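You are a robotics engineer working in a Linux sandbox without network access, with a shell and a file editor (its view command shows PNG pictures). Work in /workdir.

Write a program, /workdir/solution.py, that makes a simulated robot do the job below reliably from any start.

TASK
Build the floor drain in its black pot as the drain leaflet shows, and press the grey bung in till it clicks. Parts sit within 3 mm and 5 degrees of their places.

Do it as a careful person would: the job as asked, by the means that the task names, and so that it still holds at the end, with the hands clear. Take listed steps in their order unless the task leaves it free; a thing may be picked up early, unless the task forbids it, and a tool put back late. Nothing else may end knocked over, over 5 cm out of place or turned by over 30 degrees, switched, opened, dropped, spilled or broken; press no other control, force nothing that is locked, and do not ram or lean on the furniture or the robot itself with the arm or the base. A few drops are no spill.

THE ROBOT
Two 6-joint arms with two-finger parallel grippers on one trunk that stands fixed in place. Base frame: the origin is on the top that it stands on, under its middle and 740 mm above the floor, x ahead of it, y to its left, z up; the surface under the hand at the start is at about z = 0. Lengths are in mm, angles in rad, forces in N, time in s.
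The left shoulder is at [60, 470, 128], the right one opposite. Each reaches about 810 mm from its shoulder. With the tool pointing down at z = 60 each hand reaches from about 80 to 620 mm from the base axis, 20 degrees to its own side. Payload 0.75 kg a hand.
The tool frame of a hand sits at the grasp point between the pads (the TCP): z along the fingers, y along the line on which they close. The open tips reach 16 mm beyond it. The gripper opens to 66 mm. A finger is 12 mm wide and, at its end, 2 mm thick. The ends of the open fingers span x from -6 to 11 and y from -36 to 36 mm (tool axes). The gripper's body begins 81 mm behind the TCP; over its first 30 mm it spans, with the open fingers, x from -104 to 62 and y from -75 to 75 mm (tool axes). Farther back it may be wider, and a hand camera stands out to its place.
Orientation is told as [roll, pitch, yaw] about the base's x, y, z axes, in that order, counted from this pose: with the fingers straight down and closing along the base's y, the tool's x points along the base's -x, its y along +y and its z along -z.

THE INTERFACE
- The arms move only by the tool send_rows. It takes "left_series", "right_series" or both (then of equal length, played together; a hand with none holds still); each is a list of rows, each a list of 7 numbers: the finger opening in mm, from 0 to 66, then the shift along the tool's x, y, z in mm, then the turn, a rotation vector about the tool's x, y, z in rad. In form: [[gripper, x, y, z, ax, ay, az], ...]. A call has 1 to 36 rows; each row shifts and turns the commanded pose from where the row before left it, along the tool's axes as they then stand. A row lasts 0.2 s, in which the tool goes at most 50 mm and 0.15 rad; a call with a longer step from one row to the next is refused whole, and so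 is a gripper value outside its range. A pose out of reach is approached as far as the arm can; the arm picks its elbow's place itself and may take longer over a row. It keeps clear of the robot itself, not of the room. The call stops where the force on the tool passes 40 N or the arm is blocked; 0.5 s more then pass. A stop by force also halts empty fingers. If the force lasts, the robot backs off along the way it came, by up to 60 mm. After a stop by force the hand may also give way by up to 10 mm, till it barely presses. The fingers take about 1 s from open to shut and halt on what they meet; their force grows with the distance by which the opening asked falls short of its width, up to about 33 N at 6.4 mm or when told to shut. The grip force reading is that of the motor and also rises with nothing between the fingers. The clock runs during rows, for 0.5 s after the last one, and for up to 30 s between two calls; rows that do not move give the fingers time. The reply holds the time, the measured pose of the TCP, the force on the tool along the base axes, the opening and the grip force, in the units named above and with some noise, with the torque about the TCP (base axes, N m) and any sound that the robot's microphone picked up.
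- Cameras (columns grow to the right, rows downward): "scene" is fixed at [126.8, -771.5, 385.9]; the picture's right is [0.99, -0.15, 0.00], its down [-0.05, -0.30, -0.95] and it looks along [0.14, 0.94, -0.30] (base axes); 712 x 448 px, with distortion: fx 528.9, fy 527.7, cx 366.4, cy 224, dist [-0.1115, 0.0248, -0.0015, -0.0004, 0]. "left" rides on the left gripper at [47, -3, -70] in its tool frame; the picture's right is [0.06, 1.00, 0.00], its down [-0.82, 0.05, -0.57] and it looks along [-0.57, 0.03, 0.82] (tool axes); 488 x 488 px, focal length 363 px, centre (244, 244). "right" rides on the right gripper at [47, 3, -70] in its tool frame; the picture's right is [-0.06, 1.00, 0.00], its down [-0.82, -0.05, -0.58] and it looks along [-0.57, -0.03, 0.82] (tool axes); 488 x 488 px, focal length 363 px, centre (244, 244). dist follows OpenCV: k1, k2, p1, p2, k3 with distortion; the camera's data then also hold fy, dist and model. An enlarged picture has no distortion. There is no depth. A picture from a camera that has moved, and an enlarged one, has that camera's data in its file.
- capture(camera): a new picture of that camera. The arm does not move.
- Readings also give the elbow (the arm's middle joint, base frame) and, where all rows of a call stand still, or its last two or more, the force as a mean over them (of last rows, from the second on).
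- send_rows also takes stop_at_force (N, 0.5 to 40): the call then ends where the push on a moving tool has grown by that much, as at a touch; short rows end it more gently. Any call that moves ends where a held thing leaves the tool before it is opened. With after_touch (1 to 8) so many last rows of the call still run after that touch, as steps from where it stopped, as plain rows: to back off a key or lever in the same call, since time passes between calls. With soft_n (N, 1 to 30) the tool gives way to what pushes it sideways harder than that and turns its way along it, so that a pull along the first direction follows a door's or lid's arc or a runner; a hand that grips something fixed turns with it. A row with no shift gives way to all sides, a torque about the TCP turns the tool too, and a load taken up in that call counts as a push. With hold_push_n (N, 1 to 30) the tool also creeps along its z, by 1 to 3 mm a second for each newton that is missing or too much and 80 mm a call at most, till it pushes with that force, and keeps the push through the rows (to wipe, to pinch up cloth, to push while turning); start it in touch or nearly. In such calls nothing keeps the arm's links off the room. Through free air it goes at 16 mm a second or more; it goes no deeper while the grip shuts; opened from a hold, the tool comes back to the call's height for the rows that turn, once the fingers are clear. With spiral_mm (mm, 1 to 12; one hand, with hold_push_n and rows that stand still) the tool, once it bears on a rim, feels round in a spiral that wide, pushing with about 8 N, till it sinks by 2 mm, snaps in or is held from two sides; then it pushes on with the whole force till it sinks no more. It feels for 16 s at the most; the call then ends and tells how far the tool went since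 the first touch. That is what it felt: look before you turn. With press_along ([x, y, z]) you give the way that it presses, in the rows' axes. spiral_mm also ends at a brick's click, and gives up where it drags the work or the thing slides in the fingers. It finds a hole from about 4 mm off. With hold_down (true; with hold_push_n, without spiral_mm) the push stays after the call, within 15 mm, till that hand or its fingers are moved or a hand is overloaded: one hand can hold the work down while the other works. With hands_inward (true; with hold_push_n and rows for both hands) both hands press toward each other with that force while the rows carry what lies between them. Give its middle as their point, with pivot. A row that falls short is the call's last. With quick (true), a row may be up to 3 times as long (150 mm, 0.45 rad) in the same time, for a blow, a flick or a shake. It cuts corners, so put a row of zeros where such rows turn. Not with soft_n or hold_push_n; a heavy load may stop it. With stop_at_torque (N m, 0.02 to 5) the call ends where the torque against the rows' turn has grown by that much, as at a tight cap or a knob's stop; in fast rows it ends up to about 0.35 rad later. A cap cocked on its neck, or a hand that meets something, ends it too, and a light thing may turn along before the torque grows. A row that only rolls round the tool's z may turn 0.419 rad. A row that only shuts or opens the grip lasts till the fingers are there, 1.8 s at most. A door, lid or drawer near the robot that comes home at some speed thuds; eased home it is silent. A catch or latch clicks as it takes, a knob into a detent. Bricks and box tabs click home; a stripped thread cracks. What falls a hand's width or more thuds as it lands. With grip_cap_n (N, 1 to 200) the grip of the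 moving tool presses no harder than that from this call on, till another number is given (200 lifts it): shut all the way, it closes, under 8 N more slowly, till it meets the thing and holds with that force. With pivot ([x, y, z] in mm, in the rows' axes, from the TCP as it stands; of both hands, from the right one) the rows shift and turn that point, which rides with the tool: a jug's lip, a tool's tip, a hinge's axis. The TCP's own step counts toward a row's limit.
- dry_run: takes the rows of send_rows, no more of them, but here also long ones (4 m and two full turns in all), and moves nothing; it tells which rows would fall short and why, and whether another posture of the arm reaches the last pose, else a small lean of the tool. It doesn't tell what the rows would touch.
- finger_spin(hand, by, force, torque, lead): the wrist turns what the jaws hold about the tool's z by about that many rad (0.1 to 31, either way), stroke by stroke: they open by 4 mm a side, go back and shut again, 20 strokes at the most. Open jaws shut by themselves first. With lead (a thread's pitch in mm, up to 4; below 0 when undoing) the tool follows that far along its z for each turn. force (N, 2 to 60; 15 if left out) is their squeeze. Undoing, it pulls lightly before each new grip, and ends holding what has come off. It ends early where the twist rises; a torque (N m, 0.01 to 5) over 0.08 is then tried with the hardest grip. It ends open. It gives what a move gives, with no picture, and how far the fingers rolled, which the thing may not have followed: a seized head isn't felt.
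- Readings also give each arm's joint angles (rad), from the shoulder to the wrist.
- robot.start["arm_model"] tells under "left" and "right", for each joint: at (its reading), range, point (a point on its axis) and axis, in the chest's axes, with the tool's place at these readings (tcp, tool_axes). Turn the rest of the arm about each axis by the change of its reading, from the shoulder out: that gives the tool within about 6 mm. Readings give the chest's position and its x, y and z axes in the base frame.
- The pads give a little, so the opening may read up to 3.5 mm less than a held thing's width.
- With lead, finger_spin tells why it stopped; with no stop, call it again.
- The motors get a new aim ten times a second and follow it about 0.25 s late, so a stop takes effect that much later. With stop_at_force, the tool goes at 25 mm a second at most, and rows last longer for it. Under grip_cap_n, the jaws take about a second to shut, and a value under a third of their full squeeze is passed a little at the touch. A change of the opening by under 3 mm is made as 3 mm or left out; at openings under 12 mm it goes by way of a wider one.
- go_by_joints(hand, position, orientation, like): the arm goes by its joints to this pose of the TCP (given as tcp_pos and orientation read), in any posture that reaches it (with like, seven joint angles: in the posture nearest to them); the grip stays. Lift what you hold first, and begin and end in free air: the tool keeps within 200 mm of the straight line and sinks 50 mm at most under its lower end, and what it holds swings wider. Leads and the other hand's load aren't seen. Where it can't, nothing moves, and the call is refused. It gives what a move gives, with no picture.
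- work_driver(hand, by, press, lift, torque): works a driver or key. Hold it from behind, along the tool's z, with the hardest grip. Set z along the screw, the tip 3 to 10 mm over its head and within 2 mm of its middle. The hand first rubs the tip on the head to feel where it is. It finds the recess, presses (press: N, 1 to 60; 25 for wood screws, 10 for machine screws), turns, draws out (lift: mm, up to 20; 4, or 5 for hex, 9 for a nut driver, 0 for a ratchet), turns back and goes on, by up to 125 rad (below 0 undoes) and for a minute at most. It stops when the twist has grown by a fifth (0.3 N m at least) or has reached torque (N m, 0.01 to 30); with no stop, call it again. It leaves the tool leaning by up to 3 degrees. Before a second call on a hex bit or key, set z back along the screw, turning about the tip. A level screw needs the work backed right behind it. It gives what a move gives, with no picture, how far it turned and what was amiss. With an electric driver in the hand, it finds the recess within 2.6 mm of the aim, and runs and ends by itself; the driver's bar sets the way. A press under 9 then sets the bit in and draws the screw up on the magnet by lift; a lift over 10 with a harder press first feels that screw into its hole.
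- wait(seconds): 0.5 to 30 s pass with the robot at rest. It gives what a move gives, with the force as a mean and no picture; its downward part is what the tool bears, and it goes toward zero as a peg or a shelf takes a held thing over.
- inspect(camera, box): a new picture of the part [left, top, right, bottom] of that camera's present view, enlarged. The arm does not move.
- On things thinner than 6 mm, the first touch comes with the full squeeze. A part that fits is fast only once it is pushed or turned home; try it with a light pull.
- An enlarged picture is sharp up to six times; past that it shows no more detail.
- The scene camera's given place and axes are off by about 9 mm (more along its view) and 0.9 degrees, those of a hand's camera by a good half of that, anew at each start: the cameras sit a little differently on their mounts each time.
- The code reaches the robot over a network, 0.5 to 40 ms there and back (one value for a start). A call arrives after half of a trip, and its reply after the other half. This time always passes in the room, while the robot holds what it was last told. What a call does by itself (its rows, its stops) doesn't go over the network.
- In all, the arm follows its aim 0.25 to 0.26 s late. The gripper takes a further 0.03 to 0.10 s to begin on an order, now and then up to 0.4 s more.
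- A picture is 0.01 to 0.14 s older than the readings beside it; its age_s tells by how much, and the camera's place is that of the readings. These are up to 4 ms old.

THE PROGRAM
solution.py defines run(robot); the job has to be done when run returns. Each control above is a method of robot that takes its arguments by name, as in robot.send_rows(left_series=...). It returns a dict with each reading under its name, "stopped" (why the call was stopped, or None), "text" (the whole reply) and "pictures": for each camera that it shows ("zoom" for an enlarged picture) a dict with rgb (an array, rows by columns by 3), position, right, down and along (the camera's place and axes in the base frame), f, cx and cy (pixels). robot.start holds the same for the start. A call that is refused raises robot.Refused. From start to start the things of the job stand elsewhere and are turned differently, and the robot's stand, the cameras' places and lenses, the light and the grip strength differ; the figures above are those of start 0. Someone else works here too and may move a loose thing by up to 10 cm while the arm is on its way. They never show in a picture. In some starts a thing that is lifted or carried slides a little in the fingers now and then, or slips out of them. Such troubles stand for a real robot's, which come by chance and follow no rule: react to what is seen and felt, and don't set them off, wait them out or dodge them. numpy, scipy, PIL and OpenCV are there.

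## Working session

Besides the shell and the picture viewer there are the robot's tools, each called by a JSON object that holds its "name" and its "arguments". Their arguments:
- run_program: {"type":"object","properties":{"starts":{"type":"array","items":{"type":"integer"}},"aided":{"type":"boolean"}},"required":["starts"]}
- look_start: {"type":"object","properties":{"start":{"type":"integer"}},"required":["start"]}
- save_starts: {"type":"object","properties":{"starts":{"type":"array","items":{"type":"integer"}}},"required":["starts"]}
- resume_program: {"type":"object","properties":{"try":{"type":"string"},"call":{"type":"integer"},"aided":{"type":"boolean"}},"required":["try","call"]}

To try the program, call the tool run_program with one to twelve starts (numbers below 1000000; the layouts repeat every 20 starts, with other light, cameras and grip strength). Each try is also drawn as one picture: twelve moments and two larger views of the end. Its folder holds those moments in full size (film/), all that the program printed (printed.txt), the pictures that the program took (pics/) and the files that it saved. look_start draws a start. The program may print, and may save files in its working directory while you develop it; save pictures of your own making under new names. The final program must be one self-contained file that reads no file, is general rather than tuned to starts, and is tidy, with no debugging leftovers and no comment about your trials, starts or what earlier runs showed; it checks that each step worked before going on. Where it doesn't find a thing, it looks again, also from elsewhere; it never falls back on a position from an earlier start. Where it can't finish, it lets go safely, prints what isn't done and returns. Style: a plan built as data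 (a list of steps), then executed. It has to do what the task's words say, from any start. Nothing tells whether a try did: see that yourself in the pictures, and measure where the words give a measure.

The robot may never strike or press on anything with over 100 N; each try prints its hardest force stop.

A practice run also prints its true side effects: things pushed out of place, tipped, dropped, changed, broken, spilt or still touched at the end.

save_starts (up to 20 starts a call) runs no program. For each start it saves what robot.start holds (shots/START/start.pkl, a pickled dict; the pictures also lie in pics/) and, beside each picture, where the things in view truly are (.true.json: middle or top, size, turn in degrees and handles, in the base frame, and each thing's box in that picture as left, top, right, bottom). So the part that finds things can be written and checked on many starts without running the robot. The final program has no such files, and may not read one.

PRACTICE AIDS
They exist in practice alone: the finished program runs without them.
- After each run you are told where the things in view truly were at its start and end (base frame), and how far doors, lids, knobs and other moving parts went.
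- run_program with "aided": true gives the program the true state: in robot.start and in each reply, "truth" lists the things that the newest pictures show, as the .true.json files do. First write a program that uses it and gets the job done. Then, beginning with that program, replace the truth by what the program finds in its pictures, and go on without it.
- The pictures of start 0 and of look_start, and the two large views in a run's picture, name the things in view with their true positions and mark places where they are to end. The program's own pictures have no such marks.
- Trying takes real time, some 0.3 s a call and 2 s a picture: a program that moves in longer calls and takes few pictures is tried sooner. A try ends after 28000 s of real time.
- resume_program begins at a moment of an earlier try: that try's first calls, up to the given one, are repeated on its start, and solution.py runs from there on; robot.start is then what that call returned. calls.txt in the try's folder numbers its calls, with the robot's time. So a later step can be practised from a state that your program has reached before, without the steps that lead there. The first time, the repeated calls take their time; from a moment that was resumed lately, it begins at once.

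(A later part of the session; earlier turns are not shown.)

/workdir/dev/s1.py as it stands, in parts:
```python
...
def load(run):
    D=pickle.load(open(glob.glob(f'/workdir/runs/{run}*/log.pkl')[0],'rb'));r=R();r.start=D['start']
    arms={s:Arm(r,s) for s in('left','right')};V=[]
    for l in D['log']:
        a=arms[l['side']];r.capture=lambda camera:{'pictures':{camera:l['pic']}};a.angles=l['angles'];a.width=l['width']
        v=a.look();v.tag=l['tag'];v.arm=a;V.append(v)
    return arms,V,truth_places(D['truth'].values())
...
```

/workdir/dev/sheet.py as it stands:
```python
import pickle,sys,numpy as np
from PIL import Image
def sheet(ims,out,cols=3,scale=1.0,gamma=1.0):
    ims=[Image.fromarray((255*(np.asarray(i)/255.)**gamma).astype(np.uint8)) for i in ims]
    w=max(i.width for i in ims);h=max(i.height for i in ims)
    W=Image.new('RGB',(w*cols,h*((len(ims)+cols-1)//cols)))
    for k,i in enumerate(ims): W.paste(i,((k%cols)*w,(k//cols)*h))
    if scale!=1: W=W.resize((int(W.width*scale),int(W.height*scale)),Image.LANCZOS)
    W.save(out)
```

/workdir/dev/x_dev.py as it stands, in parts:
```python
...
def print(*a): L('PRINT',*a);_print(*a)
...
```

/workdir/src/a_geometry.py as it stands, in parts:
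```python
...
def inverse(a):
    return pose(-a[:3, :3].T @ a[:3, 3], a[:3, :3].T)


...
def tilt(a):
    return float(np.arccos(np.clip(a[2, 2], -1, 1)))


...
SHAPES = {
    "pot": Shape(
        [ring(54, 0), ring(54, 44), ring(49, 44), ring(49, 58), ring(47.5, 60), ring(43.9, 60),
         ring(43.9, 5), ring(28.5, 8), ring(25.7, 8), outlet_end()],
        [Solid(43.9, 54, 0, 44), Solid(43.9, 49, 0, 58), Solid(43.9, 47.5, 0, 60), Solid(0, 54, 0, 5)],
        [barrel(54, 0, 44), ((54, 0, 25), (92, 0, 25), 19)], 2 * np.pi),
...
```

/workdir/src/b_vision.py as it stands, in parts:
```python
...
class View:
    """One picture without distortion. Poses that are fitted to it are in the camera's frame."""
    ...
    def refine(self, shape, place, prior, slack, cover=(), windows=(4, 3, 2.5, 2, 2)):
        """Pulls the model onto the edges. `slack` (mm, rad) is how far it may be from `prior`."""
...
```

View /workdir/v/a.jpg

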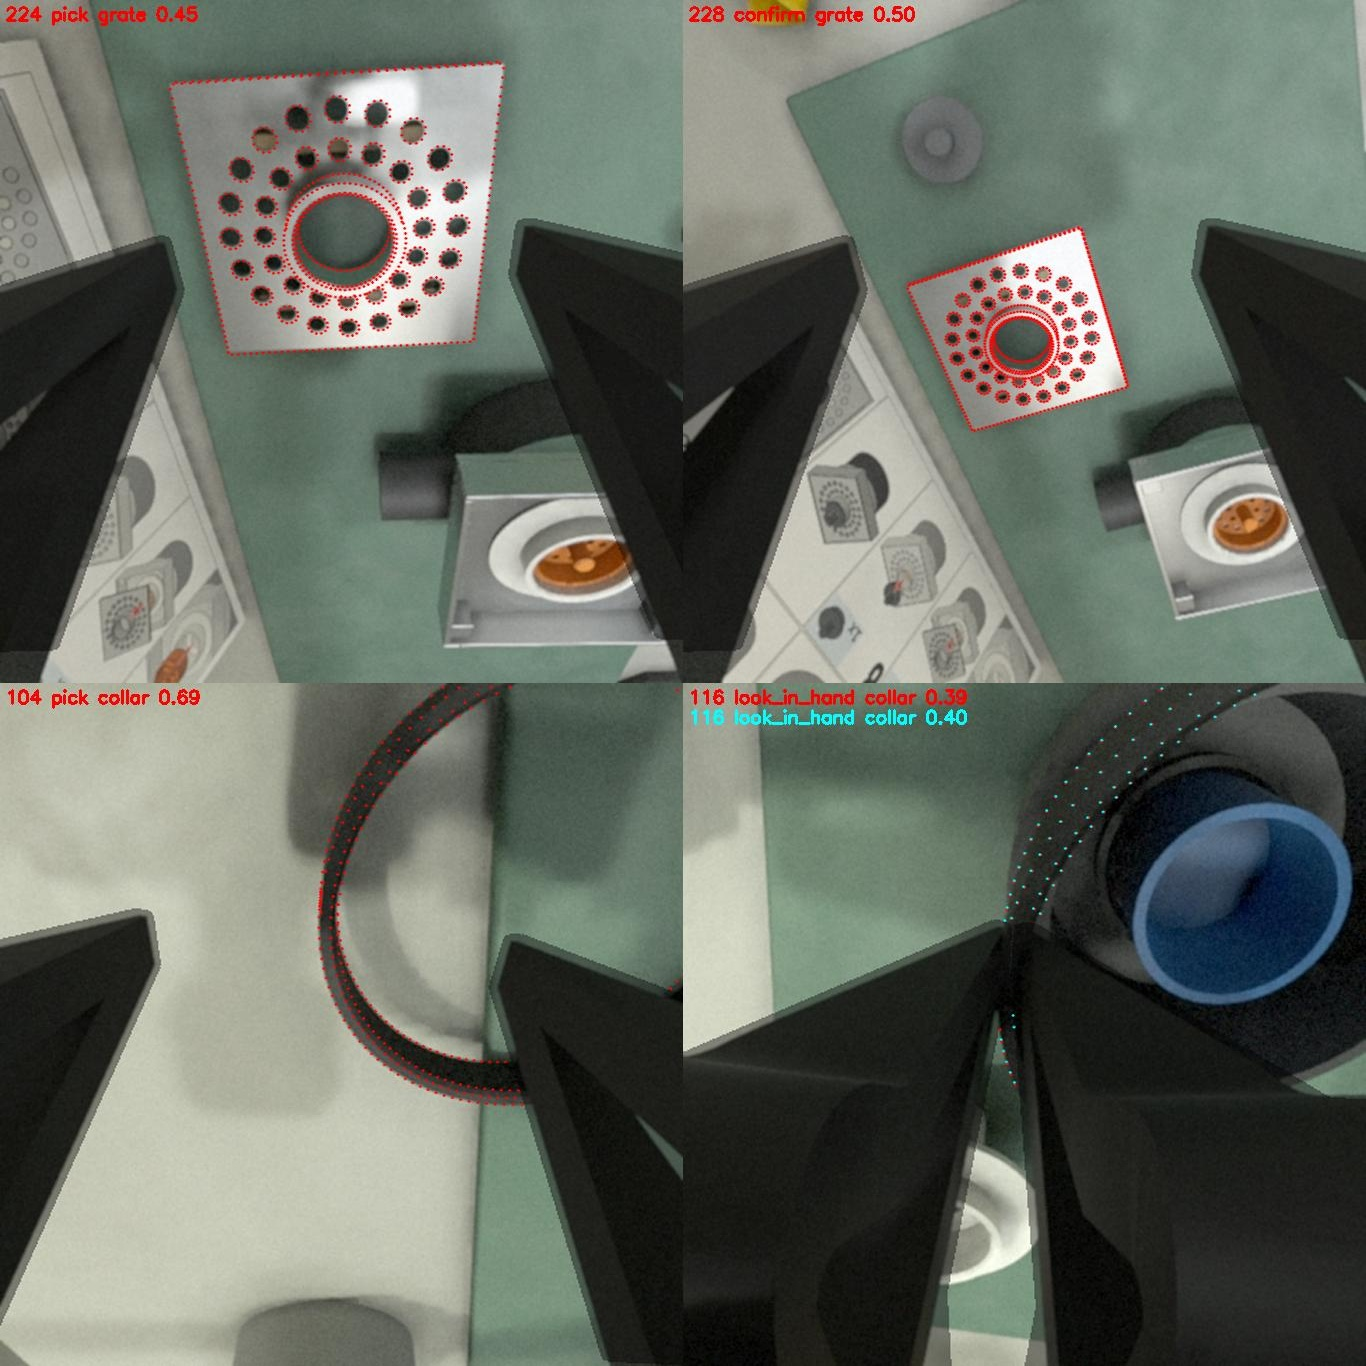

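```bash
cd /workdir/dev && cat > g1.py <<'E'
from util import *
import collections
ZT={'pick':dict(cup=10,collar=10,frame=10,tube=10,basket=10,grate=18,bung=10),'check':dict(cup=15,collar=54,frame=55.6,tube=28,basket=67,grate=87.4,bung=93.5)}
def mk(s,g):
    v=View(s['pic']);v.free=np.unpackbits(s['free'])[:v.free.size].reshape(v.free.shape)
    v.smooth=cv2.GaussianBlur(255*(v.rgb.astype(np.float32)/255)**g,(0,0),0.7)
    dx,dy=(cv2.Sobel(cv2.GaussianBlur(v.smooth,(0,0),0.6),-1,*d,scale=0.125) for d in((1,0),(0,1)))
    st=np.sqrt(np.linalg.norm(np.dstack([(dx*dx-dy*dy).sum(2),2*(dx*dy).sum(2)]),axis=2));v.noise=max(float(np.median(st)),0.4)
    return v
R=collections.defaultdict(list)
for d in sorted(glob.glob('../runs/015_start*')):
    for s in pickle.load(open(d+'/shots.pkl','rb')):
        if s['who'] not in ZT or s['score']<0.42 or tilt(s['place'])>0.06 or (s['who']=='pick' and s['reach']<10): continue
        b=inverse(s['camera']);row=[]
        for g in(0.7,1.0,1.4,2.0):
            v=mk(s,g);f=v.refine(SHAPES[s['name']],b@s['place'],b@s['place'],(6,0.06),[(SHAPES[c],b@p) for c,p in s['cover']])
            p=s['camera']@f.place;row.append((f.score,p[2,3]-ZT[s['who']][s['name']],57.3*tilt(p)))
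        R[s['name'],s['who']].append(row)
for k in sorted(R):
    a=np.array(R[k]);print('%-7s%-6s n%2d'%(*k,len(a)),'score',a[...,0].mean(0),'min',a[...,0].min(0),'dz',a[...,1].mean(0),'sd',a[...,1].std(0),'tilt',a[...,2].mean(0))
E
python g1.py
```

```text
basket check  n 7 score [0.81 0.79 0.74 0.68] min [0.72 0.71 0.68 0.61] dz [-1.01 -0.92 -0.87 -0.87] sd [0.44 0.44 0.41 0.4 ] tilt [0.29 0.23 0.2  0.21]
basket pick   n 7 score [0.85 0.86 0.88 0.88] min [0.77 0.82 0.85 0.85] dz [-0.29 -0.31 -0.29 -0.3 ] sd [0.44 0.38 0.41 0.43] tilt [0.41 0.29 0.19 0.15]
bung   check  n 6 score [0.69 0.69 0.67 0.58] min [0.64 0.64 0.62 0.52] dz [1.58 1.64 1.74 1.87] sd [0.53 0.48 0.44 0.49] tilt [0.45 0.47 0.49 0.49]
bung   pick   n 6 score [0.65 0.65 0.64 0.61] min [0.63 0.62 0.61 0.58] dz [-0.36 -0.43 -0.53 -0.62] sd [1.08 1.14 1.08 1.11] tilt [0.61 0.64 0.71 0.76]
collar check  n 7 score [0.71 0.69 0.63 0.46] min [0.66 0.63 0.57 0.4 ] dz [-0.57 -0.54 -0.47 -0.36] sd [0.51 0.47 0.42 0.44] tilt [0.56 0.53 0.48 0.27]
collar pick   n 5 score [0.77 0.78 0.76 0.66] min [0.67 0.68 0.66 0.54] dz [-0.58 -0.45 -0.32 -0.18] sd [0.65 0.61 0.58 0.58] tilt [0.41 0.4  0.31 0.23]
cup    check  n 8 score [0.7  0.71 0.71 0.68] min [0.58 0.58 0.6  0.62] dz [1.44 1.06 0.68 0.45] sd [0.69 0.59 0.51 0.51] tilt [0.27 0.25 0.2  0.18]
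cup    pick   n 7 score [0.82 0.82 0.82 0.78] min [0.72 0.74 0.75 0.73] dz [-0.06 -0.05 -0.04  0.02] sd [0.78 0.69 0.66 0.61] tilt [0.33 0.29 0.26 0.22]
frame  check  n 7 score [0.7  0.72 0.72 0.7 ] min [0.59 0.63 0.66 0.64] dz [-0.05 -0.04 -0.04 -0.01] sd [0.43 0.42 0.42 0.43] tilt [0.41 0.4  0.39 0.41]
frame  pick   n 8 score [0.75 0.76 0.76 0.74] min [0.65 0.68 0.68 0.66] dz [0.48 0.47 0.44 0.38] sd [0.87 0.85 0.83 0.82] tilt [0.4  0.41 0.43 0.46]
grate  check  n 6 score [0.66 0.7  0.74 0.78] min [0.58 0.64 0.7  0.75] dz [0.81 0.85 0.88 0.9 ] sd [0.39 0.41 0.41 0.41] tilt [0.59 0.58 0.55 0.49]
grate  pick   n12 score [0.58 0.62 0.68 0.74] min [0.45 0.49 0.56 0.68] dz [1.15 1.07 0.97 0.83] sd [0.87 0.84 0.81 0.78] tilt [0.53 0.55 0.35 0.28]
tube   check  n 7 score [0.78 0.79 0.8  0.8 ] min [0.67 0.7  0.73 0.74] dz [-0.01 -0.01 -0.    0.01] sd [0.49 0.49 0.48 0.48] tilt [0.17 0.17 0.19 0.2 ]
tube   pick   n 8 score [0.77 0.79 0.8  0.81] min [0.65 0.68 0.7  0.72] dz [0.65 0.63 0.6  0.57] sd [0.49 0.47 0.46 0.44] tilt [0.1  0.09 0.1  0.15]
```

```bash
cd /workdir && ls && wc -l src/* dev/x_dev.py && cat mk.sh && cat src/a_geometry.py src/b_vision.py
```

```text
cal1.pkl
dev
mk.sh
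pics
runs
shots
solution.py
src
start0
tab.py
v
  232 src/a_geometry.py
  189 src/b_vision.py
  246 src/c_arm.py
   53 src/d_plan.py
  391 src/e_job.py
   87 dev/x_dev.py
 1198 total
#!/bin/sh
cd /workdir; cat src/[a-w]_*.py "$@" > solution.py; python -c "import ast;ast.parse(open('solution.py').read())"; wc -l solution.py
"""Builds the floor drain in its pot, part by part, under the eyes of the hand cameras.

Every part has an edge model. Fitting it to a picture gives the part's pose, and the same
fits calibrate the arm. Lengths are in mm, angles in rad, poses are 4 x 4 matrices.
"""
from dataclasses import dataclass, field

import cv2
import numpy as np
from scipy.optimize import least_squares
from scipy.spatial.transform import Rotation

# ---------------------------------------------------------------- poses

UP = np.array([0.0, 0.0, 1.0])
DOWN = np.diag([-1.0, 1.0, -1.0])  # the tool's axes at orientation [0, 0, 0]


def pose(position=(0, 0, 0), axes=None):
    out = np.eye(4)
    out[:3, 3] = position
    if axes is not None:
        out[:3, :3] = axes
    return out


def turn(vector):
    return cv2.Rodrigues(np.array(vector, float))[0]


def turn_of(axes):
    return Rotation.from_matrix(axes[:3, :3]).as_rotvec()


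def spin(angle):
    return pose(axes=turn(UP * angle))


def inverse(a):
    return pose(-a[:3, :3].T @ a[:3, 3], a[:3, :3].T)


def apply(a, points):
    return points @ a[:3, :3].T + a[:3, 3]


def shifted(a, shift):
    return pose(a[:3, 3] + shift, a[:3, :3])


def nudged(a, twist):
    """The pose shifted, and turned about its own origin, along the outer axes."""
    return pose(a[:3, 3] + twist[:3], turn(twist[3:]) @ a[:3, :3])


def gap(a, b):
    """The twist that nudges a into b."""
    return np.r_[b[:3, 3] - a[:3, 3], turn_of(b[:3, :3] @ a[:3, :3].T)]


def length(vector):
    return float(np.linalg.norm(vector))


def unit(vector):
    return vector / (np.linalg.norm(vector, axis=-1, keepdims=True) + 1e-12)


def wrap(angle, period=2 * np.pi):
    return (angle + period / 2) % period - period / 2


def heading(a):
    return float(np.arctan2(a[1, 0], a[0, 0]))


def tilt(a):
    return float(np.arccos(np.clip(a[2, 2], -1, 1)))


def upright(a):
    return pose(a[:3, 3], turn(UP * heading(a)))


# ---------------------------------------------------------------- edge models

def ring(radius, z, centre=(0, 0)):
    count = int(np.clip(2.2 * radius + 20, 0, 130)) if radius > 5 else 12
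    a = (np.arange(count) + 0.5) * 2 * np.pi / count
    points = np.c_[centre[0] + radius * np.cos(a), centre[1] + radius * np.sin(a), np.full(count, z)]
    return points, np.c_[-np.sin(a), np.cos(a), 0 * a]


def line(a, b, spacing=3.0):
    a, b = np.array(a, float), np.array(b, float)
    count = max(3, int(length(b - a) / spacing))
    share = (np.arange(count)[:, None] + 0.5) / count
    return a + share * (b - a), np.tile(unit(b - a), (count, 1))


def join(curves):
    return np.vstack([c[0] for c in curves]), np.vstack([c[1] for c in curves])


def square(half, z):
    corners = [(half, half, z), (-half, half, z), (-half, -half, z), (half, -half, z)]
    return join([line(corners[i - 1], corners[i]) for i in range(4)])


@dataclass
class Solid:
    """An upright tube; its bore and its outside are each round or square."""
    bore: float
    outside: float
    bottom: float
    top: float
    square_bore: bool = False
    square_outside: bool = False
    centre: tuple = (0.0, 0.0)

    def hides(self, points, eye, skin=0.35):
        rays = eye - points
        rays[np.abs(rays) < 1e-9] = 1e-9
        flat, start = rays[:, :2], points[:, :2] - self.centre
        a, b = ((z - points[:, 2]) / rays[:, 2] for z in (self.bottom + skin, self.top - skin))
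        enter, leave = np.maximum(np.minimum(a, b), 0), np.minimum(np.maximum(a, b), 1)
        reach = self.outside - skin
        if self.square_outside:
            a, b = (-reach - start) / flat, (reach - start) / flat
            enter = np.maximum(enter, np.minimum(a, b).max(1))
            leave = np.minimum(leave, np.maximum(a, b).min(1))
        else:
            aa, bb = (flat * flat).sum(1), (flat * start).sum(1)
            root = np.sqrt(np.maximum(bb * bb - aa * ((start * start).sum(1) - reach ** 2), 0))
            enter, leave = np.maximum(enter, (-bb - root) / aa), np.minimum(leave, (root - bb) / aa)
        norm = np.inf if self.square_bore else 2
        widest = np.maximum(*(np.linalg.norm(start + t[:, None] * flat, norm, axis=1) for t in (enter, leave)))
        return (leave > enter) & ((widest > self.bore + skin) | (self.bore == 0))


@dataclass
class Shape:
    """A part's edges and solids, with z up from the middle of its foot."""
    curves: list
    solids: list
    barrels: list = field(default_factory=list)  # (start, end, radius): their outlines count as edges
    period: float = 0.0  # the turn about z after which it looks the same; 0 if round

    def __post_init__(self):
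        self.points, self.tangents = join(self.curves)
        self.radius = max(s.outside for s in self.solids)
        self.height = max(s.top for s in self.solids)

    def hides(self, points, eye):
        return np.any([s.hides(points, eye) for s in self.solids], axis=0)

    def tipped(self, angle, count):
        """Poses that tip it about its middle, toward `count` sides."""
        middle = pose(UP * self.height / 2)
        return [middle @ pose(axes=turn((angle * np.cos(a), angle * np.sin(a), 0))) @ inverse(middle)
                for a in np.arange(count) * 2 * np.pi / count]

    def edges_from(self, eye):
        curves = [(self.points, self.tangents)]
        for start, end, radius in self.barrels:
            start, end = np.array(start, float), np.array(end, float)
            axis = unit(end - start)
            out = (eye - start) - axis * (axis @ (eye - start))
            if length(out) > 1.05 * radius:
                cos = radius / length(out)
                for side in (-1, 1):
                    rim = radius * (cos * unit(out) + side * np.sqrt(1 - cos ** 2) * np.cross(axis, unit(out)))
                    curves.append(line(start + rim, end + rim, 2.0))
        points, tangents = join(curves)
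        seen = ~self.hides(points, eye)
        return points[seen], tangents[seen]


def barrel(radius, bottom, top):
    return (0, 0, bottom), (0, 0, top), radius


def outlet_end():
    a = np.linspace(-1.2, 1.2, 21)
    return np.c_[92 + 0 * a, 19 * np.sin(a), 25 + 19 * np.cos(a)], np.c_[0 * a, np.cos(a), -np.sin(a)]


CORNERS = [(1, 1), (1, -1), (-1, 1), (-1, -1)]
GRATE_HOLES = [ring(size, 4, (radius * np.cos(a), radius * np.sin(a)))
               for size, radius, count in ((4.2, 33, 16), (4.5, 47, 20))
               for a in np.arange(count) * 2 * np.pi / count]

SHAPES = {
    "pot": Shape(
        [ring(54, 0), ring(54, 44), ring(49, 44), ring(49, 58), ring(47.5, 60), ring(43.9, 60),
         ring(43.9, 5), ring(28.5, 8), ring(25.7, 8), outlet_end()],
        [Solid(43.9, 54, 0, 44), Solid(43.9, 49, 0, 58), Solid(43.9, 47.5, 0, 60), Solid(0, 54, 0, 5)],
        [barrel(54, 0, 44), ((54, 0, 25), (92, 0, 25), 19)], 2 * np.pi),
    "cup": Shape(
        [ring(24, 0), ring(24, 45), ring(21.4, 45), ring(21.4, 3.3)],
        [Solid(21.4, 24, 0, 45), Solid(0, 24, 0, 3.3)], [barrel(24, 0, 45)]),
    "collar": Shape(
        [ring(53.5, 0), ring(53.5, 16), ring(50.9, 16), ring(49.4, 14.5), ring(49.4, 1.5)],
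        [Solid(49.4, 53.5, 1.5, 14.5), Solid(50.9, 53.5, 0, 16)], [barrel(53.5, 0, 16)]),
    "frame": Shape(
        [square(62, 14.4), square(62, 36), square(59.1, 36), square(59.1, 18.4), ring(35.9, 18.4),
         ring(35.9, 14.4), ring(57.5, 0)]
        + [line((47.3 * a, 47.3 * b, 31.8), end) for a, b in CORNERS
           for end in ((47.3 * a, 59 * b, 31.8), (59 * a, 47.3 * b, 31.8))],
        [Solid(59.1, 62, 14.4, 36, True, True), Solid(35.9, 62, 14.4, 18.4, False, True), Solid(54, 57.5, 0, 15)]
        + [Solid(0, 6, 18, 31.8, True, True, (53.3 * a, 53.3 * b)) for a, b in CORNERS], [], np.pi / 2),
    "tube": Shape(
        [ring(17, 0), ring(42, 46), ring(42, 49), ring(27.5, 49), ring(27.5, 59), ring(25, 59), ring(24, 57.9),
         ring(24, 39), ring(14, 39)],
        [Solid(14, 17, 0, 39), Solid(24, 42, 46, 49), Solid(24, 27.5, 39, 57.9), Solid(25, 27.5, 39, 59),
         Solid(24, 35, 40, 47), Solid(14, 27.5, 36, 39)], [barrel(17, 0, 36)]),
    "basket": Shape(
        [ring(23.5, 0.8), ring(23.5, 14), ring(21, 14), ring(21, 3), ring(4.5, 17), ring(4.5, 3)],
        [Solid(21, 23.5, 0, 14), Solid(0, 23.5, 0, 3), Solid(0, 4.5, 0, 17)],
        [barrel(23.5, 1, 14), barrel(4.5, 3, 17)]),
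    "grate": Shape(
        [square(58.5, 0), square(58.5, 4), ring(24, 4), ring(24, 16), ring(20.4, 16), ring(19.4, 15),
         ring(19.4, 0)] + GRATE_HOLES,
        [Solid(19.4, 58.5, 0, 4, False, True), Solid(19.4, 24, 0, 15), Solid(20.4, 24, 0, 16)], [], np.pi / 2),
    "bung": Shape(
        [ring(19, 2), ring(23.8, 10), ring(23.8, 12), ring(22.8, 13), ring(8, 13), ring(8, 28.5), ring(6.5, 30)],
        [Solid(0, 19, 0, 10), Solid(0, 23.8, 10, 12), Solid(0, 22.8, 10, 13), Solid(0, 8, 0, 28.5),
         Solid(0, 6.5, 0, 30)],
        [barrel(8, 13, 28.5)]),
}

POT_OUTLET = Shape([outlet_end()], SHAPES["pot"].solids, SHAPES["pot"].barrels[1:])

# ---------------------------------------------------------------- fitting models to pictures

class View:
    """One picture without distortion. Poses that are fitted to it are in the camera's frame."""

    def __init__(self, picture):
        self.rgb = picture["rgb"]
        self.focal = picture["f"]
        self.middle = np.array([picture["cx"], picture["cy"]]) - 0.5
        self.size = np.array(self.rgb.shape[1::-1])
        self.free = np.ones(self.rgb.shape[:2], np.uint8)  # 0 where the fingers are
        smooth = cv2.GaussianBlur(255 * (self.rgb.astype(np.float32) / 255) ** 0.7, (0, 0), 0.7)
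        self.smooth = smooth
        dx, dy = (cv2.Sobel(cv2.GaussianBlur(smooth, (0, 0), 0.6), -1, *d, scale=0.125) for d in ((1, 0), (0, 1)))
        self.lean = np.dstack([(dx * dx - dy * dy).sum(2), 2 * (dx * dy).sum(2)])
        self.strength = np.sqrt(np.linalg.norm(self.lean, axis=2))
        self.noise = max(float(np.median(self.strength)), 0.4)
        self.fields = {}
        self.angles = self.camera = None  # the arm's joints and the camera's pose, set by the arm

    def project(self, points):
        return points[..., :2] / np.maximum(points[..., 2:], 1.0) * self.focal + self.middle

    def rays(self, pixels):
        flat = (np.atleast_2d(pixels) - self.middle) / self.focal
        return np.c_[flat, np.ones(len(flat))]

    def block(self, corners):
        """Leaves out what a convex body in front of the camera covers."""
        hull = cv2.convexHull(np.round(self.project(corners)).astype(np.int32))
        cv2.fillConvexPoly(self.free, hull, 0)
        cv2.polylines(self.free, [hull], True, 0, 9)
        self.fields.clear()

    def shows(self, pixels):
        inside = np.all((pixels > 2) & (pixels < self.size - 3), axis=-1)
        spots = np.clip(pixels + 0.5, 0, self.size - 1).astype(int)
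        return inside & (self.free[spots[..., 1], spots[..., 0]] > 0)

    def normals(self, points, tangents):
        along = unit(self.project(points + 0.01 * tangents) - self.project(points))
        return np.c_[along[:, 1], -along[:, 0]]

    def field(self, blur):
        """Thin edges as doubled-angle vectors, spread by `blur` pixels."""
        blur = max(0.75, round(4 * blur) / 4) if blur < 2 else round(blur)
        if blur not in self.fields:
            angle = 0.5 * np.arctan2(self.lean[..., 1], self.lean[..., 0])
            x, y = np.meshgrid(*(np.arange(n, dtype=np.float32) for n in self.size))
            ridge = self.free > 0
            for side in (-1, 1):
                ridge &= self.strength >= cv2.remap(self.strength, x + side * np.cos(angle),
                                                    y + side * np.sin(angle), cv2.INTER_LINEAR)
            weight = ridge * np.clip(self.strength / self.noise / 3 - 0.5, 0, 1)
            spread = cv2.GaussianBlur((unit(self.lean) * weight[..., None]).astype(np.float32), (0, 0), blur)
            spread *= 2.5 * blur
            self.fields[blur] = spread / np.maximum(np.linalg.norm(spread, axis=2, keepdims=True), 1)
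        return self.fields[blur]

    def edges(self, shape, place, cover=()):
        """The model's edge points and tangents that are in sight, in the model's frame."""
        points, tangents = shape.edges_from(inverse(place)[:3, 3])
        here = apply(place, points)
        seen = self.shows(self.project(here)) & (here[:, 2] > 20)
        for other, other_place in cover:
            back = inverse(other_place)
            seen &= ~other.hides(apply(back, here), back[:3, 3])
        return points[seen], tangents[seen]

    def sweep(self, shape, place, shifts, blur, cover=(), most=250):
        """How well the model's edges meet the picture's, for each shift of `place`."""
        points, tangents = self.edges(shape, place, cover)
        if len(points) < 15:
            return np.zeros(len(shifts))
        pick = np.linspace(0, len(points) - 1, min(most, len(points))).astype(int)
        points = apply(place, points[pick])
        nx, ny = self.normals(points, tangents[pick] @ place[:3, :3].T).T
        wanted = np.c_[nx * nx - ny * ny, 2 * nx * ny].astype(np.float32)
        pixels = self.project((points[None] + shifts[:, None]).astype(np.float32)).astype(np.float32)
        found = cv2.remap(self.field(blur), pixels[..., 0], pixels[..., 1], cv2.INTER_LINEAR)
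        return np.einsum("spk,pk->s", found, wanted) / len(points)

    def colour(self, points):
        """Brightness, warmth and greenness at these points."""
        pixels = self.project(points)
        column, row = np.round(pixels[self.shows(pixels)]).astype(int).T
        red, green, blue = np.median(self.rgb[row, column], axis=0) + 1 if len(row) else (1, 9, 1)
        return np.array([(red + green + blue) / 3, np.log(red / blue), np.log(green / np.sqrt(red * blue))])

    def nearest_edges(self, pixels, normals, window):
        """For each point the offset to an edge along its normal, and that edge's weight."""
        steps = np.arange(-window - 1, window + 1.01, 0.5)
        along = np.c_[-normals[:, 1], normals[:, 0]]
        profile = 0
        for side in (-2, -1, 0, 1, 2):
            spots = (pixels + side * along)[:, None] + steps[:, None] * normals[:, None]
            spots = spots.astype(np.float32)
            profile = profile + cv2.remap(self.smooth, spots[..., 0], spots[..., 1], cv2.INTER_LINEAR,
                                          borderMode=cv2.BORDER_REPLICATE) / 5
        slope = np.linalg.norm(profile[:, 2:] - profile[:, :-2], axis=2)
        left, mid, right, steps = slope[:, :-2], slope[:, 1:-1], slope[:, 2:], steps[2:-2]
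        peaks = (mid >= right) & (mid > left) & (mid > 2.2 * self.noise)
        worth = peaks * np.minimum(mid, 16 * self.noise) * np.exp(-(steps / window) ** 2)
        best = np.arange(len(pixels)), worth.argmax(1)
        left, mid, right = left[best], mid[best], right[best]
        offsets = steps[best[1]] + np.clip(0.25 * (left - right) / np.minimum(left - 2 * mid + right, -1e-6), -.5, .5)
        return offsets, (worth[best] > 0) * np.minimum(mid / (9 * self.noise), 1)

    def refine(self, shape, place, prior, slack, cover=(), windows=(4, 3, 2.5, 2, 2)):
        """Pulls the model onto the edges. `slack` (mm, rad) is how far it may be from `prior`."""
        stiffness = np.diag(np.repeat([slack[0] ** -2.0, slack[1] ** -2.0], 3))
        fit = Fit(place, 0.0, 0)
        for window in windows:
            points, tangents = self.edges(shape, place, cover)
            if len(points) < 15:
                return Fit(place, 0.0, 0)
            here = apply(place, points)
            pixels, normals = self.project(here), self.normals(here, tangents @ place[:3, :3].T)
            offsets, weights = self.nearest_edges(pixels, normals, window)
            goals = pixels + offsets[:, None] * normals
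            for _ in range(3):
                here = apply(place, points)
                misses = ((goals - self.project(here)) * normals).sum(1)
                pull = np.c_[normals, -(normals * here[:, :2]).sum(1) / here[:, 2]] * self.focal / here[:, 2:]
                slopes = np.c_[pull, np.cross(here - place[:3, 3], pull)]
                trust = weights / (1 + (misses / max(0.5, window / 4)) ** 2) ** 2
                certainty = slopes.T @ (slopes * trust[:, None])
                step = np.linalg.solve(certainty + stiffness, slopes.T @ (trust * misses) + stiffness @ gap(place, prior))
                place = nudged(place, step)
            met = np.minimum(2 * weights, 1) * np.exp(-(misses / 0.9) ** 2)
            fit = Fit(place, float(met.mean()), len(points))
        return fit

    def track(self, shape, guess, reach, slack, cover=(), turns=(0.0,), tilted=0.0):
        """The best fit within about `reach` mm of the guess, trying these turns and tilts up to `tilted`."""
        middle = apply(guess, UP * shape.height / 2)
        across = unit(np.cross(middle, (0, 1, 0)))
        axes = np.array([across, np.cross(unit(middle), across), unit(middle)])
        pixel = max(middle[2], 60) / self.focal
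        step = max(reach / 9, 1.2 * pixel)
        grid = np.arange(-reach, reach + step / 2, step)
        deep = np.linspace(-reach, reach, max(3, len(grid) // 3) | 1)
        shifts = np.stack(np.meshgrid(grid, grid, deep), -1).reshape(-1, 3) @ axes
        starts = []
        for angle in turns:
            for tip in [np.eye(4)] + (shape.tipped(tilted, 6) + shape.tipped(tilted / 2, 4) if tilted else []):
                start = guess @ spin(angle) @ tip
                scores = self.sweep(shape, start, shifts, 0.7 * step / pixel, cover)
                starts += [(scores[i], shifted(start, shifts[i])) for i in peaks_of(scores, shifts, 2.5 * step, 2)]
        starts.sort(key=lambda s: -s[0])

        def pulled(start, window):
            prior = nudged(guess, np.r_[0, 0, 0, guess[:3, 2] * (gap(guess, start)[3:] @ guess[:3, 2])])
            return self.refine(shape, start, prior, slack, cover, (window, 3, 2.5, 2, 2))

        wide = np.clip(1.5 * step / pixel, 3, 8)
        best = max((pulled(start, wide) for start in [s[1] for s in starts[:4]] + [guess]), key=merit)
        # Rings that lie close together can catch a fit one ring off, so shake it.
        for _ in range(3 if best.score > 0.28 else 0):
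            sizes = 3 * pixel * np.array([[1], [1], [middle[2] / shape.radius]])
            hops = [shifted(best.place, way * hop) for hop in axes * sizes for way in (-1, 1)]
            hops += [best.place @ tip for tip in shape.tipped(min(slack[1], 0.07), 4) if slack[1] > 0.02]
            rival = max((pulled(hop, 4) for hop in hops), key=merit)
            if merit(rival) < merit(best) + 0.015 * best.count:
                break
            best = rival
        return best


@dataclass
class Fit:
    place: np.ndarray
    score: float  # the share of the model's edge points in sight that lie on an edge
    count: int


def merit(fit):
    """Points on an edge count for a fit and the others against it, so hiding the model doesn't pay."""
    return (fit.score - 0.4) * fit.count if fit.count else -np.inf


def peaks_of(scores, spots, apart, most):
    scores, found = scores.copy(), []
    while len(found) < most and scores.max() > -np.inf:
        found.append(int(scores.argmax()))
        scores[np.linalg.norm(spots - spots[found[-1]], axis=1) < apart] = -np.inf
    return found
```

```bash
cd /workdir && cat src/c_arm.py src/d_plan.py
```

```text
# ---------------------------------------------------------------- the arms

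JOINTS = (0, 1, 3, 4, 5, 6)  # the readings hold seven angles, of which one is a filler
MARGINS = np.array([0.1, 0.1, 0.35, 0.1, 0.08, 0.3])  # kept from the ends of each joint's range
STIFFNESS = np.array([270, 270, 380, 200, 200, 200])  # N m per rad
CAMERA_SLANT = 0.61
OPEN = 66.0


class Trouble(Exception):
    """Something has not gone as planned."""


class Chain:
    """An arm's kinematics as the robot describes them."""

    def __init__(self, model, chest):
        self.zero = np.array(model["at"])[list(JOINTS)]
        self.limits = np.array(model["range"])[list(JOINTS)]
        self.axes = unit(np.array(model["axis"])[list(JOINTS)]) @ chest[:3, :3].T
        self.points = apply(chest, np.array(model["point"])[list(JOINTS)])
        self.tool = chest @ pose(model["tcp"], Rotation.from_matrix(np.array(model["tool_axes"]).T).as_matrix())

    def forward(self, angles):
        """The tool's pose and the twist that each joint gives it."""
        moved, axes, points = np.eye(4), [], []
        for axis, point, angle in zip(self.axes, self.points, angles - self.zero):
            axes.append(moved[:3, :3] @ axis)
            points.append(apply(moved, point))
            rotation = turn(axis * angle)
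            moved = moved @ pose(point - rotation @ point, rotation)
        tool = moved @ self.tool
        return tool, np.c_[np.cross(axes, tool[:3, 3] - points), axes].T

    def solve(self, goal, angles):
        """The joint angles for the pose, and whether they reach it."""
        for _ in range(20):
            tool, slopes = self.forward(angles)
            miss = gap(tool, goal)
            if length(miss[:3]) < 0.01 and length(miss[3:]) < 5e-5:
                return angles, True
            step = np.linalg.lstsq(slopes, miss, rcond=None)[0]
            angles = angles + step / max(1, np.abs(step).max() / 0.3)
        return angles, False

    def room(self, angles):
        return float(np.min([angles - self.limits[:, 0] - MARGINS, self.limits[:, 1] - angles - MARGINS]))


def finger_edges(opening):
    edges = (((7.2, -0.1, 16), (-0.5, -0.1, 16), 1.0), ((-2.1, 0.05, 14.3), (-21.9, 5.6, -40), 2.9),
             ((8.6, 2.1, 15.1), (13.0, 11.8, -7.2), 1.5))
    lines = [line(*((np.array([a, b]) + (0, opening / 2, 0)) * (1, side, 1)), spacing)
             for side in (-1, 1) for a, b, spacing in edges]
    return Shape(lines, [Solid(0, 33, 0, 0.1)])


FINGER = np.array([(8.4, -0.1, 16), (-1.5, -0.1, 16), (8.4, 1.7, 16), (-1.5, 1.7, 16), (-22, 5.6, -40),
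                   (20.5, 6, -45), (20.5, 28.5, -45), (-22, 28.5, -40)])
KNUCKLE = np.array([(x, y, z) for x in (-30, 31) for y in (2, 60) for z in (-51, -62)])


class Arm:
    """One arm with its camera. `hand` is the true pose of the fingers, as far as it is known."""

    def __init__(self, robot, side):
        self.robot, self.side = robot, side
        start = robot.start
        self.chain = Chain(start["arm_model"][side], pose(start["chest position"], np.array(start["chest axes"]).T))
        self.shoulder = self.chain.points[1]
        self.read(start)
        self.aim, self.anchored = self.angles, False  # the commanded pose in joint angles; is it known exactly?
        self.bias = np.zeros(6)  # what load and wear add to each joint's lead
        self.opening = OPEN
        self.mount = inverse(self.chain.forward(self.angles)[0]) @ camera_pose(start["pictures"][side])
        self.errors = np.zeros(12)  # joint offsets, then the twist of the camera on its mount
        self.fingers = inverse(self.mount)  # the hand's pose in the camera's frame
        self.finger_fits = []

    # ------------------------------------------------ where it is

    def read(self, reply):
        self.reply = reply
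        axes = Rotation.from_euler("xyz", reply[self.side + "_orientation"]).as_matrix() @ DOWN
        joints = np.array(reply[self.side + "_joint angles"])[list(JOINTS)]
        self.angles = self.chain.solve(pose(reply[self.side + "_tcp_pos"], axes), joints)[0]
        self.width = reply[self.side + "_gripper_width"]

    def camera_at(self, angles, errors=None):
        errors = self.errors if errors is None else errors
        return self.chain.forward(angles + errors[:6])[0] @ self.mount @ nudged(np.eye(4), errors[6:])

    @property
    def hand(self):
        return self.camera_at(self.angles) @ self.fingers

    def solve(self, hand, near=None):
        """The joint angles that bring the hand there, and how far they keep from their limits."""
        tool = hand @ inverse(self.mount @ nudged(np.eye(4), self.errors[6:]) @ self.fingers)
        if near is None:
            swing = self.azimuth(hand[:3, 3])
            roll = wrap(heading(hand[:3, :3] @ DOWN) - swing)
            near = np.array([swing, 0.4, 1.2, 0, 1.5, roll])
            near[[0, 5]] *= np.sign(self.chain.axes[[0, 5], 2])
        angles, reached = self.chain.solve(tool, near + self.errors[:6])
        angles = angles - self.errors[:6]
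        return angles, self.chain.room(angles) if reached else -1.0

    def reaches(self, *hands):
        return all(self.solve(hand)[1] > 0 for hand in hands)

    def azimuth(self, point):
        return float(np.arctan2(point[1] - self.shoulder[1], point[0] - self.shoulder[0]))

    # ------------------------------------------------ seeing

    def look(self):
        picture = self.robot.capture(camera=self.side)["pictures"][self.side]
        view = View(picture)
        view.angles = self.chain.solve(camera_pose(picture) @ inverse(self.mount), self.angles)[0]
        if self.opening == OPEN and len(self.finger_fits) < 5:
            self.find_fingers(view)
        view.camera = self.camera_at(view.angles)
        for solid in (FINGER, KNUCKLE):
            for side in (-1, 1):
                view.block(apply(self.fingers, (solid + (0, self.width / 2, 0)) * (1, side, 1)))
        return view

    def find_fingers(self, view):
        fit = view.track(finger_edges(OPEN), inverse(self.mount), 13, (6, 0.006))
        if fit.score > 0.7:
            self.finger_fits.append(gap(inverse(self.mount), fit.place))
            self.fingers = nudged(inverse(self.mount), np.median(self.finger_fits, axis=0))

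    def gaze(self, point, distance, slant, azimuth, up=0.0):
        """The hand's pose that sees the point `slant` off the vertical and `up` above the picture's middle."""
        axes = hand_axes(azimuth, slant + up - CAMERA_SLANT)
        camera = pose(axes=axes) @ inverse(self.fingers)
        return pose(point - distance * camera[:3, :3] @ (0, -np.sin(up), np.cos(up)) - camera[:3, 3], axes)

    # ------------------------------------------------ moving

    def dead_band(self, angles):
        """Friction lets a joint rest anywhere near its aim: the middle and half width of that lead."""
        lever = abs(self.chain.forward(angles)[1][2, 1]) / 500
        return (self.bias + np.array([0, -23.5 * lever, -6.5, 0, 1.5, 0]) / 1000,
                np.array([2.8, 8 + 12 * lever, 8, 3, 5, 4]) / 1000)

    def send(self, aims, rest=0, **options):
        """Plays one row for each aim, and raises Trouble if the arm is stopped."""
        poses = [self.chain.forward(aim)[0] for aim in [self.aim, *aims]]
        steps = [inverse(a) @ b for a, b in zip(poses, poses[1:])] + [np.eye(4)] * rest
        rows = [[self.opening, *step[:3, 3].tolist(), *turn_of(step).tolist()] for step in steps]
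        for first in range(0, len(rows), 36):
            self.read(self.robot.send_rows(**{self.side + "_series": rows[first:first + 36]}, **options))
            if self.reply["stopped"]:
                self.aim, self.anchored = self.angles + self.dead_band(self.angles)[0], False
                raise Trouble(self.reply["stopped"])
        self.aim = aims[-1] if len(aims) else self.aim

    def ramp(self, aim, count, **options):
        self.send(np.linspace(self.aim, aim, count + 1)[1:], rest=1, **options)

    def anchor(self):
        """Names the commanded pose outright, since a stop leaves it only roughly known. For free air."""
        if self.anchored:
            return
        self.aim, self.anchored = self.angles + self.dead_band(self.angles)[0], True
        tool = self.chain.forward(self.aim)[0]
        self.read(self.robot.go_by_joints(
            hand=self.side, position=tool[:3, 3].tolist(), like=self.reply[self.side + "_joint angles"],
            orientation=Rotation.from_matrix(tool[:3, :3] @ DOWN).as_euler("xyz").tolist()))

    def move(self, goal, pace=25.0, learn=True, **options):
        """Goes straight to the pose, `pace` mm a row, with each joint aimed across its dead band."""
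        start, first = self.hand, self.angles
        last = self.solve(goal)[0]
        count = max(length(goal[:3, 3] - start[:3, 3]) / pace, np.abs(last - first).max() / 0.07)
        path, aims = [first], []
        for share in np.linspace(0, 1, int(1.3 * count) + 3)[1:]:
            share -= 0.3 * np.sin(2 * np.pi * share) / (2 * np.pi)
            near = first + share * (last - first)
            axes = (self.camera_at(near) @ self.fingers)[:3, :3]
            path.append(self.solve(pose(start[:3, 3] + share * (goal - start)[:3, 3], axes), near)[0])
            middle, band = self.dead_band(path[-1])
            aims.append(path[-1] + middle + band * np.clip((path[-1] - path[-2]) / 0.001, -1, 1))
        self.send(aims, rest=1, **options)
        if self.anchored and learn:
            driven = np.abs(path[-1] - path[-2]) > 0.002
            self.bias += np.where(driven, 0.5, 0.1) * (path[-1] - self.angles)

    def wrist_steps(self, point, shift, yaw=0.0):
        """The turns of the wrist's joints that shift `point` of the hand sideways."""
        tool, slopes = self.chain.forward(self.angles + self.errors[:6])
        slopes[:3] += np.cross(slopes[3:].T, apply(self.hand, point) - tool[:3, 3]).T
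        return np.r_[0, 0, 0, np.linalg.solve(slopes[[0, 1, 5], 3:], np.r_[shift, yaw])]

    def settle(self, goal, point, sideways=0.7, upward=1.8):
        """Creeps in till `point` of the hand is where the goal has it. The wrist does the finest part."""
        for _ in range(7):
            hand = self.hand
            miss = gap(shifted(hand, hand[:3, :3] @ point), shifted(goal, goal[:3, :3] @ point))
            rough = length(miss[:2]) > 2.5 or abs(miss[2]) > upward or length(miss[3:5]) > 0.02
            if not rough and length(miss[:2]) < sideways and abs(miss[5]) < 0.005:
                break
            steps = self.solve(goal, self.angles)[0] - self.angles if rough else self.wrist_steps(point, miss[:2], miss[5])
            steps[np.abs(steps) < 0.0015] = 0
            middle, band = self.dead_band(self.angles)
            lead, edge = self.aim - self.angles, middle + 0.7 * np.sign(steps) * band
            lead = np.where((edge - lead) * steps > 0, edge, lead)
            self.send([self.angles + lead + 0.7 * steps], rest=1)

    def sink(self, depth):
        """Lowers the hand by the shoulder alone: so it hardly strays, even where it is held up."""
        middle, band = self.dead_band(self.angles)
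        lever = self.chain.forward(self.angles)[1][2, 1]
        aim = self.aim.copy()
        aim[1] = self.angles[1] + middle[1] - band[1] * np.sign(lever) - depth / lever
        self.ramp(aim, 6)

    def rub(self, point, shift, radius):
        """Shifts `point` of the hand sideways and takes it once round a level circle, by the wrist."""
        band, middle = self.dead_band(self.angles)[1], self.aim + self.wrist_steps(point, shift)
        steps = [self.wrist_steps(point, radius * np.array([np.cos(a), np.sin(a)])) for a in np.arange(12) * np.pi / 5]
        leads = [band * np.clip((b - a) / 0.001, -1, 1) for a, b in zip([0 * band] + steps, steps)]
        self.send([middle + step + lead for step, lead in zip(steps, leads)] + [middle], rest=1)

    def push(self, force):
        """Presses straight down with about this force. Zero takes all strain off the hand."""
        slopes = self.chain.forward(self.angles)[1]
        self.ramp(self.angles + self.dead_band(self.angles)[0] - force * slopes[2] / 1000 / STIFFNESS, 4)

    def set_fingers(self, opening, force=200):
        self.opening = float(opening)
        self.send([], rest=4, grip_cap_n=force)


def camera_pose(picture):
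    axes = np.array([picture["right"], picture["down"], picture["along"]]).T
    return pose(picture["position"], Rotation.from_matrix(axes).as_matrix())


def hand_axes(azimuth, lean=0.0):
    """Fingers down, the camera looking toward `azimuth`, the tips leaning that way by `lean`."""
    return turn(UP * azimuth) @ turn((0, -lean, 0)) @ DOWN


# ---------------------------------------------------------------- the plan

@dataclass(frozen=True)
class Step:
    """One part to fit. Heights are those of its foot, except `tips`."""
    part: str
    base: str  # the part that it is lined up with
    seat: float  # above the base's foot, when home
    entry: float  # above the seat, where it can first touch
    tips: float  # height of the fingertips on the part
    width: float  # between the fingers
    play: float  # how much wider they open
    squeeze: float = 200
    wall: float = 0.0  # how far from its axis the pinched wall is; 0 if it is held across its axis
    release: float = 0.0  # above the seat, where the fingers can go no deeper
    snaps: bool = False


PLAN = [
    Step("cup", "pot", seat=5.0, entry=3.0, tips=33, width=48, play=8, squeeze=24),
    Step("collar", "pot", seat=44.0, entry=16.0, tips=5.5, width=4.1, play=12, wall=51.5, release=11.5),
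    Step("frame", "pot", seat=45.6, entry=14.4, tips=22, width=2.9, play=12, wall=60.5),
    Step("tube", "frame", seat=-27.6, entry=6.0, tips=51.5, width=55, play=11),
    Step("basket", "tube", seat=39.0, entry=20.0, tips=7, width=9, play=10, squeeze=24),
    Step("grate", "frame", seat=31.8, entry=4.2, tips=6.5, width=48, play=12),
    Step("bung", "grate", seat=6.0, entry=10.0, tips=15, width=16, play=12, snaps=True),
]

# For each part a ring on its upper side (radius, z), and the bounds of brightness, warmth and greenness there.
COLOURS = {
    "pot": ((45.7, 60), (0, -0.3, -0.2), (135, 0.4, 0.19)),
    "cup": ((22.7, 45), (20, -3, -0.3), (256, -0.3, 0.3)),
    "collar": ((52.2, 16), (0, -0.4, -0.3), (115, 0.45, 0.3)),
    "frame": ((45, 18.4), (35, -0.3, -0.2), (256, 0.4, 0.17)),
    "tube": ((35, 49), (105, -0.3, -0.2), (256, 0.4, 0.17)),
    "basket": ((22.2, 14), (20, 0.4, -0.4), (256, 4, 0.28)),
    "grate": ((26.5, 4), (25, -0.3, -0.2), (256, 0.4, 0.19)),
    "bung": ((16, 13), (25, -0.28, -0.2), (200, 0.3, 0.14)),
}
BOARD = 10.0  # height of the board's top
TIPS = np.array([3.3, 0.0, 16.0])  # midway between the fingertips, in the hand's frame
PARKING = (230, 380, 250)  # for the left hand; the right one mirrors these
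LOOKOUTS = [(260, 20), (150, 190), (380, 200), (230, 340), (130, 50), (400, 70), (400, 340), (90, 300)]
# Views of the pot that calibrate an arm: distance, slant, and turn from the line to the shoulder.
STATIONS = [(260, 0.6, 0), (260, 0.7, -0.5), (210, 0.6, -0.9), (200, 0.85, -0.3), (210, 0.45, 0), (200, 0.85, 0.4),
            (210, 0.6, 0.9)]
BIG = ["frame", "grate", "tube"]  # looked for first, since their rings could pass for smaller parts
TILTS = {"cup": 0.38, "collar": 0.18}  # how far these may lean where they lie over the board's edge
TRUNK = join([ring(50, z) for z in (60, 150, 300, 450)])[0]
BODY = np.array([(x, y, -81) for x in (-104, -50, 0, 62) for y in (-75, 0, 75)]
                + [(x, y, -58) for x in (35, 80) for y in (-25, 25)])  # the gripper's body and its camera
```

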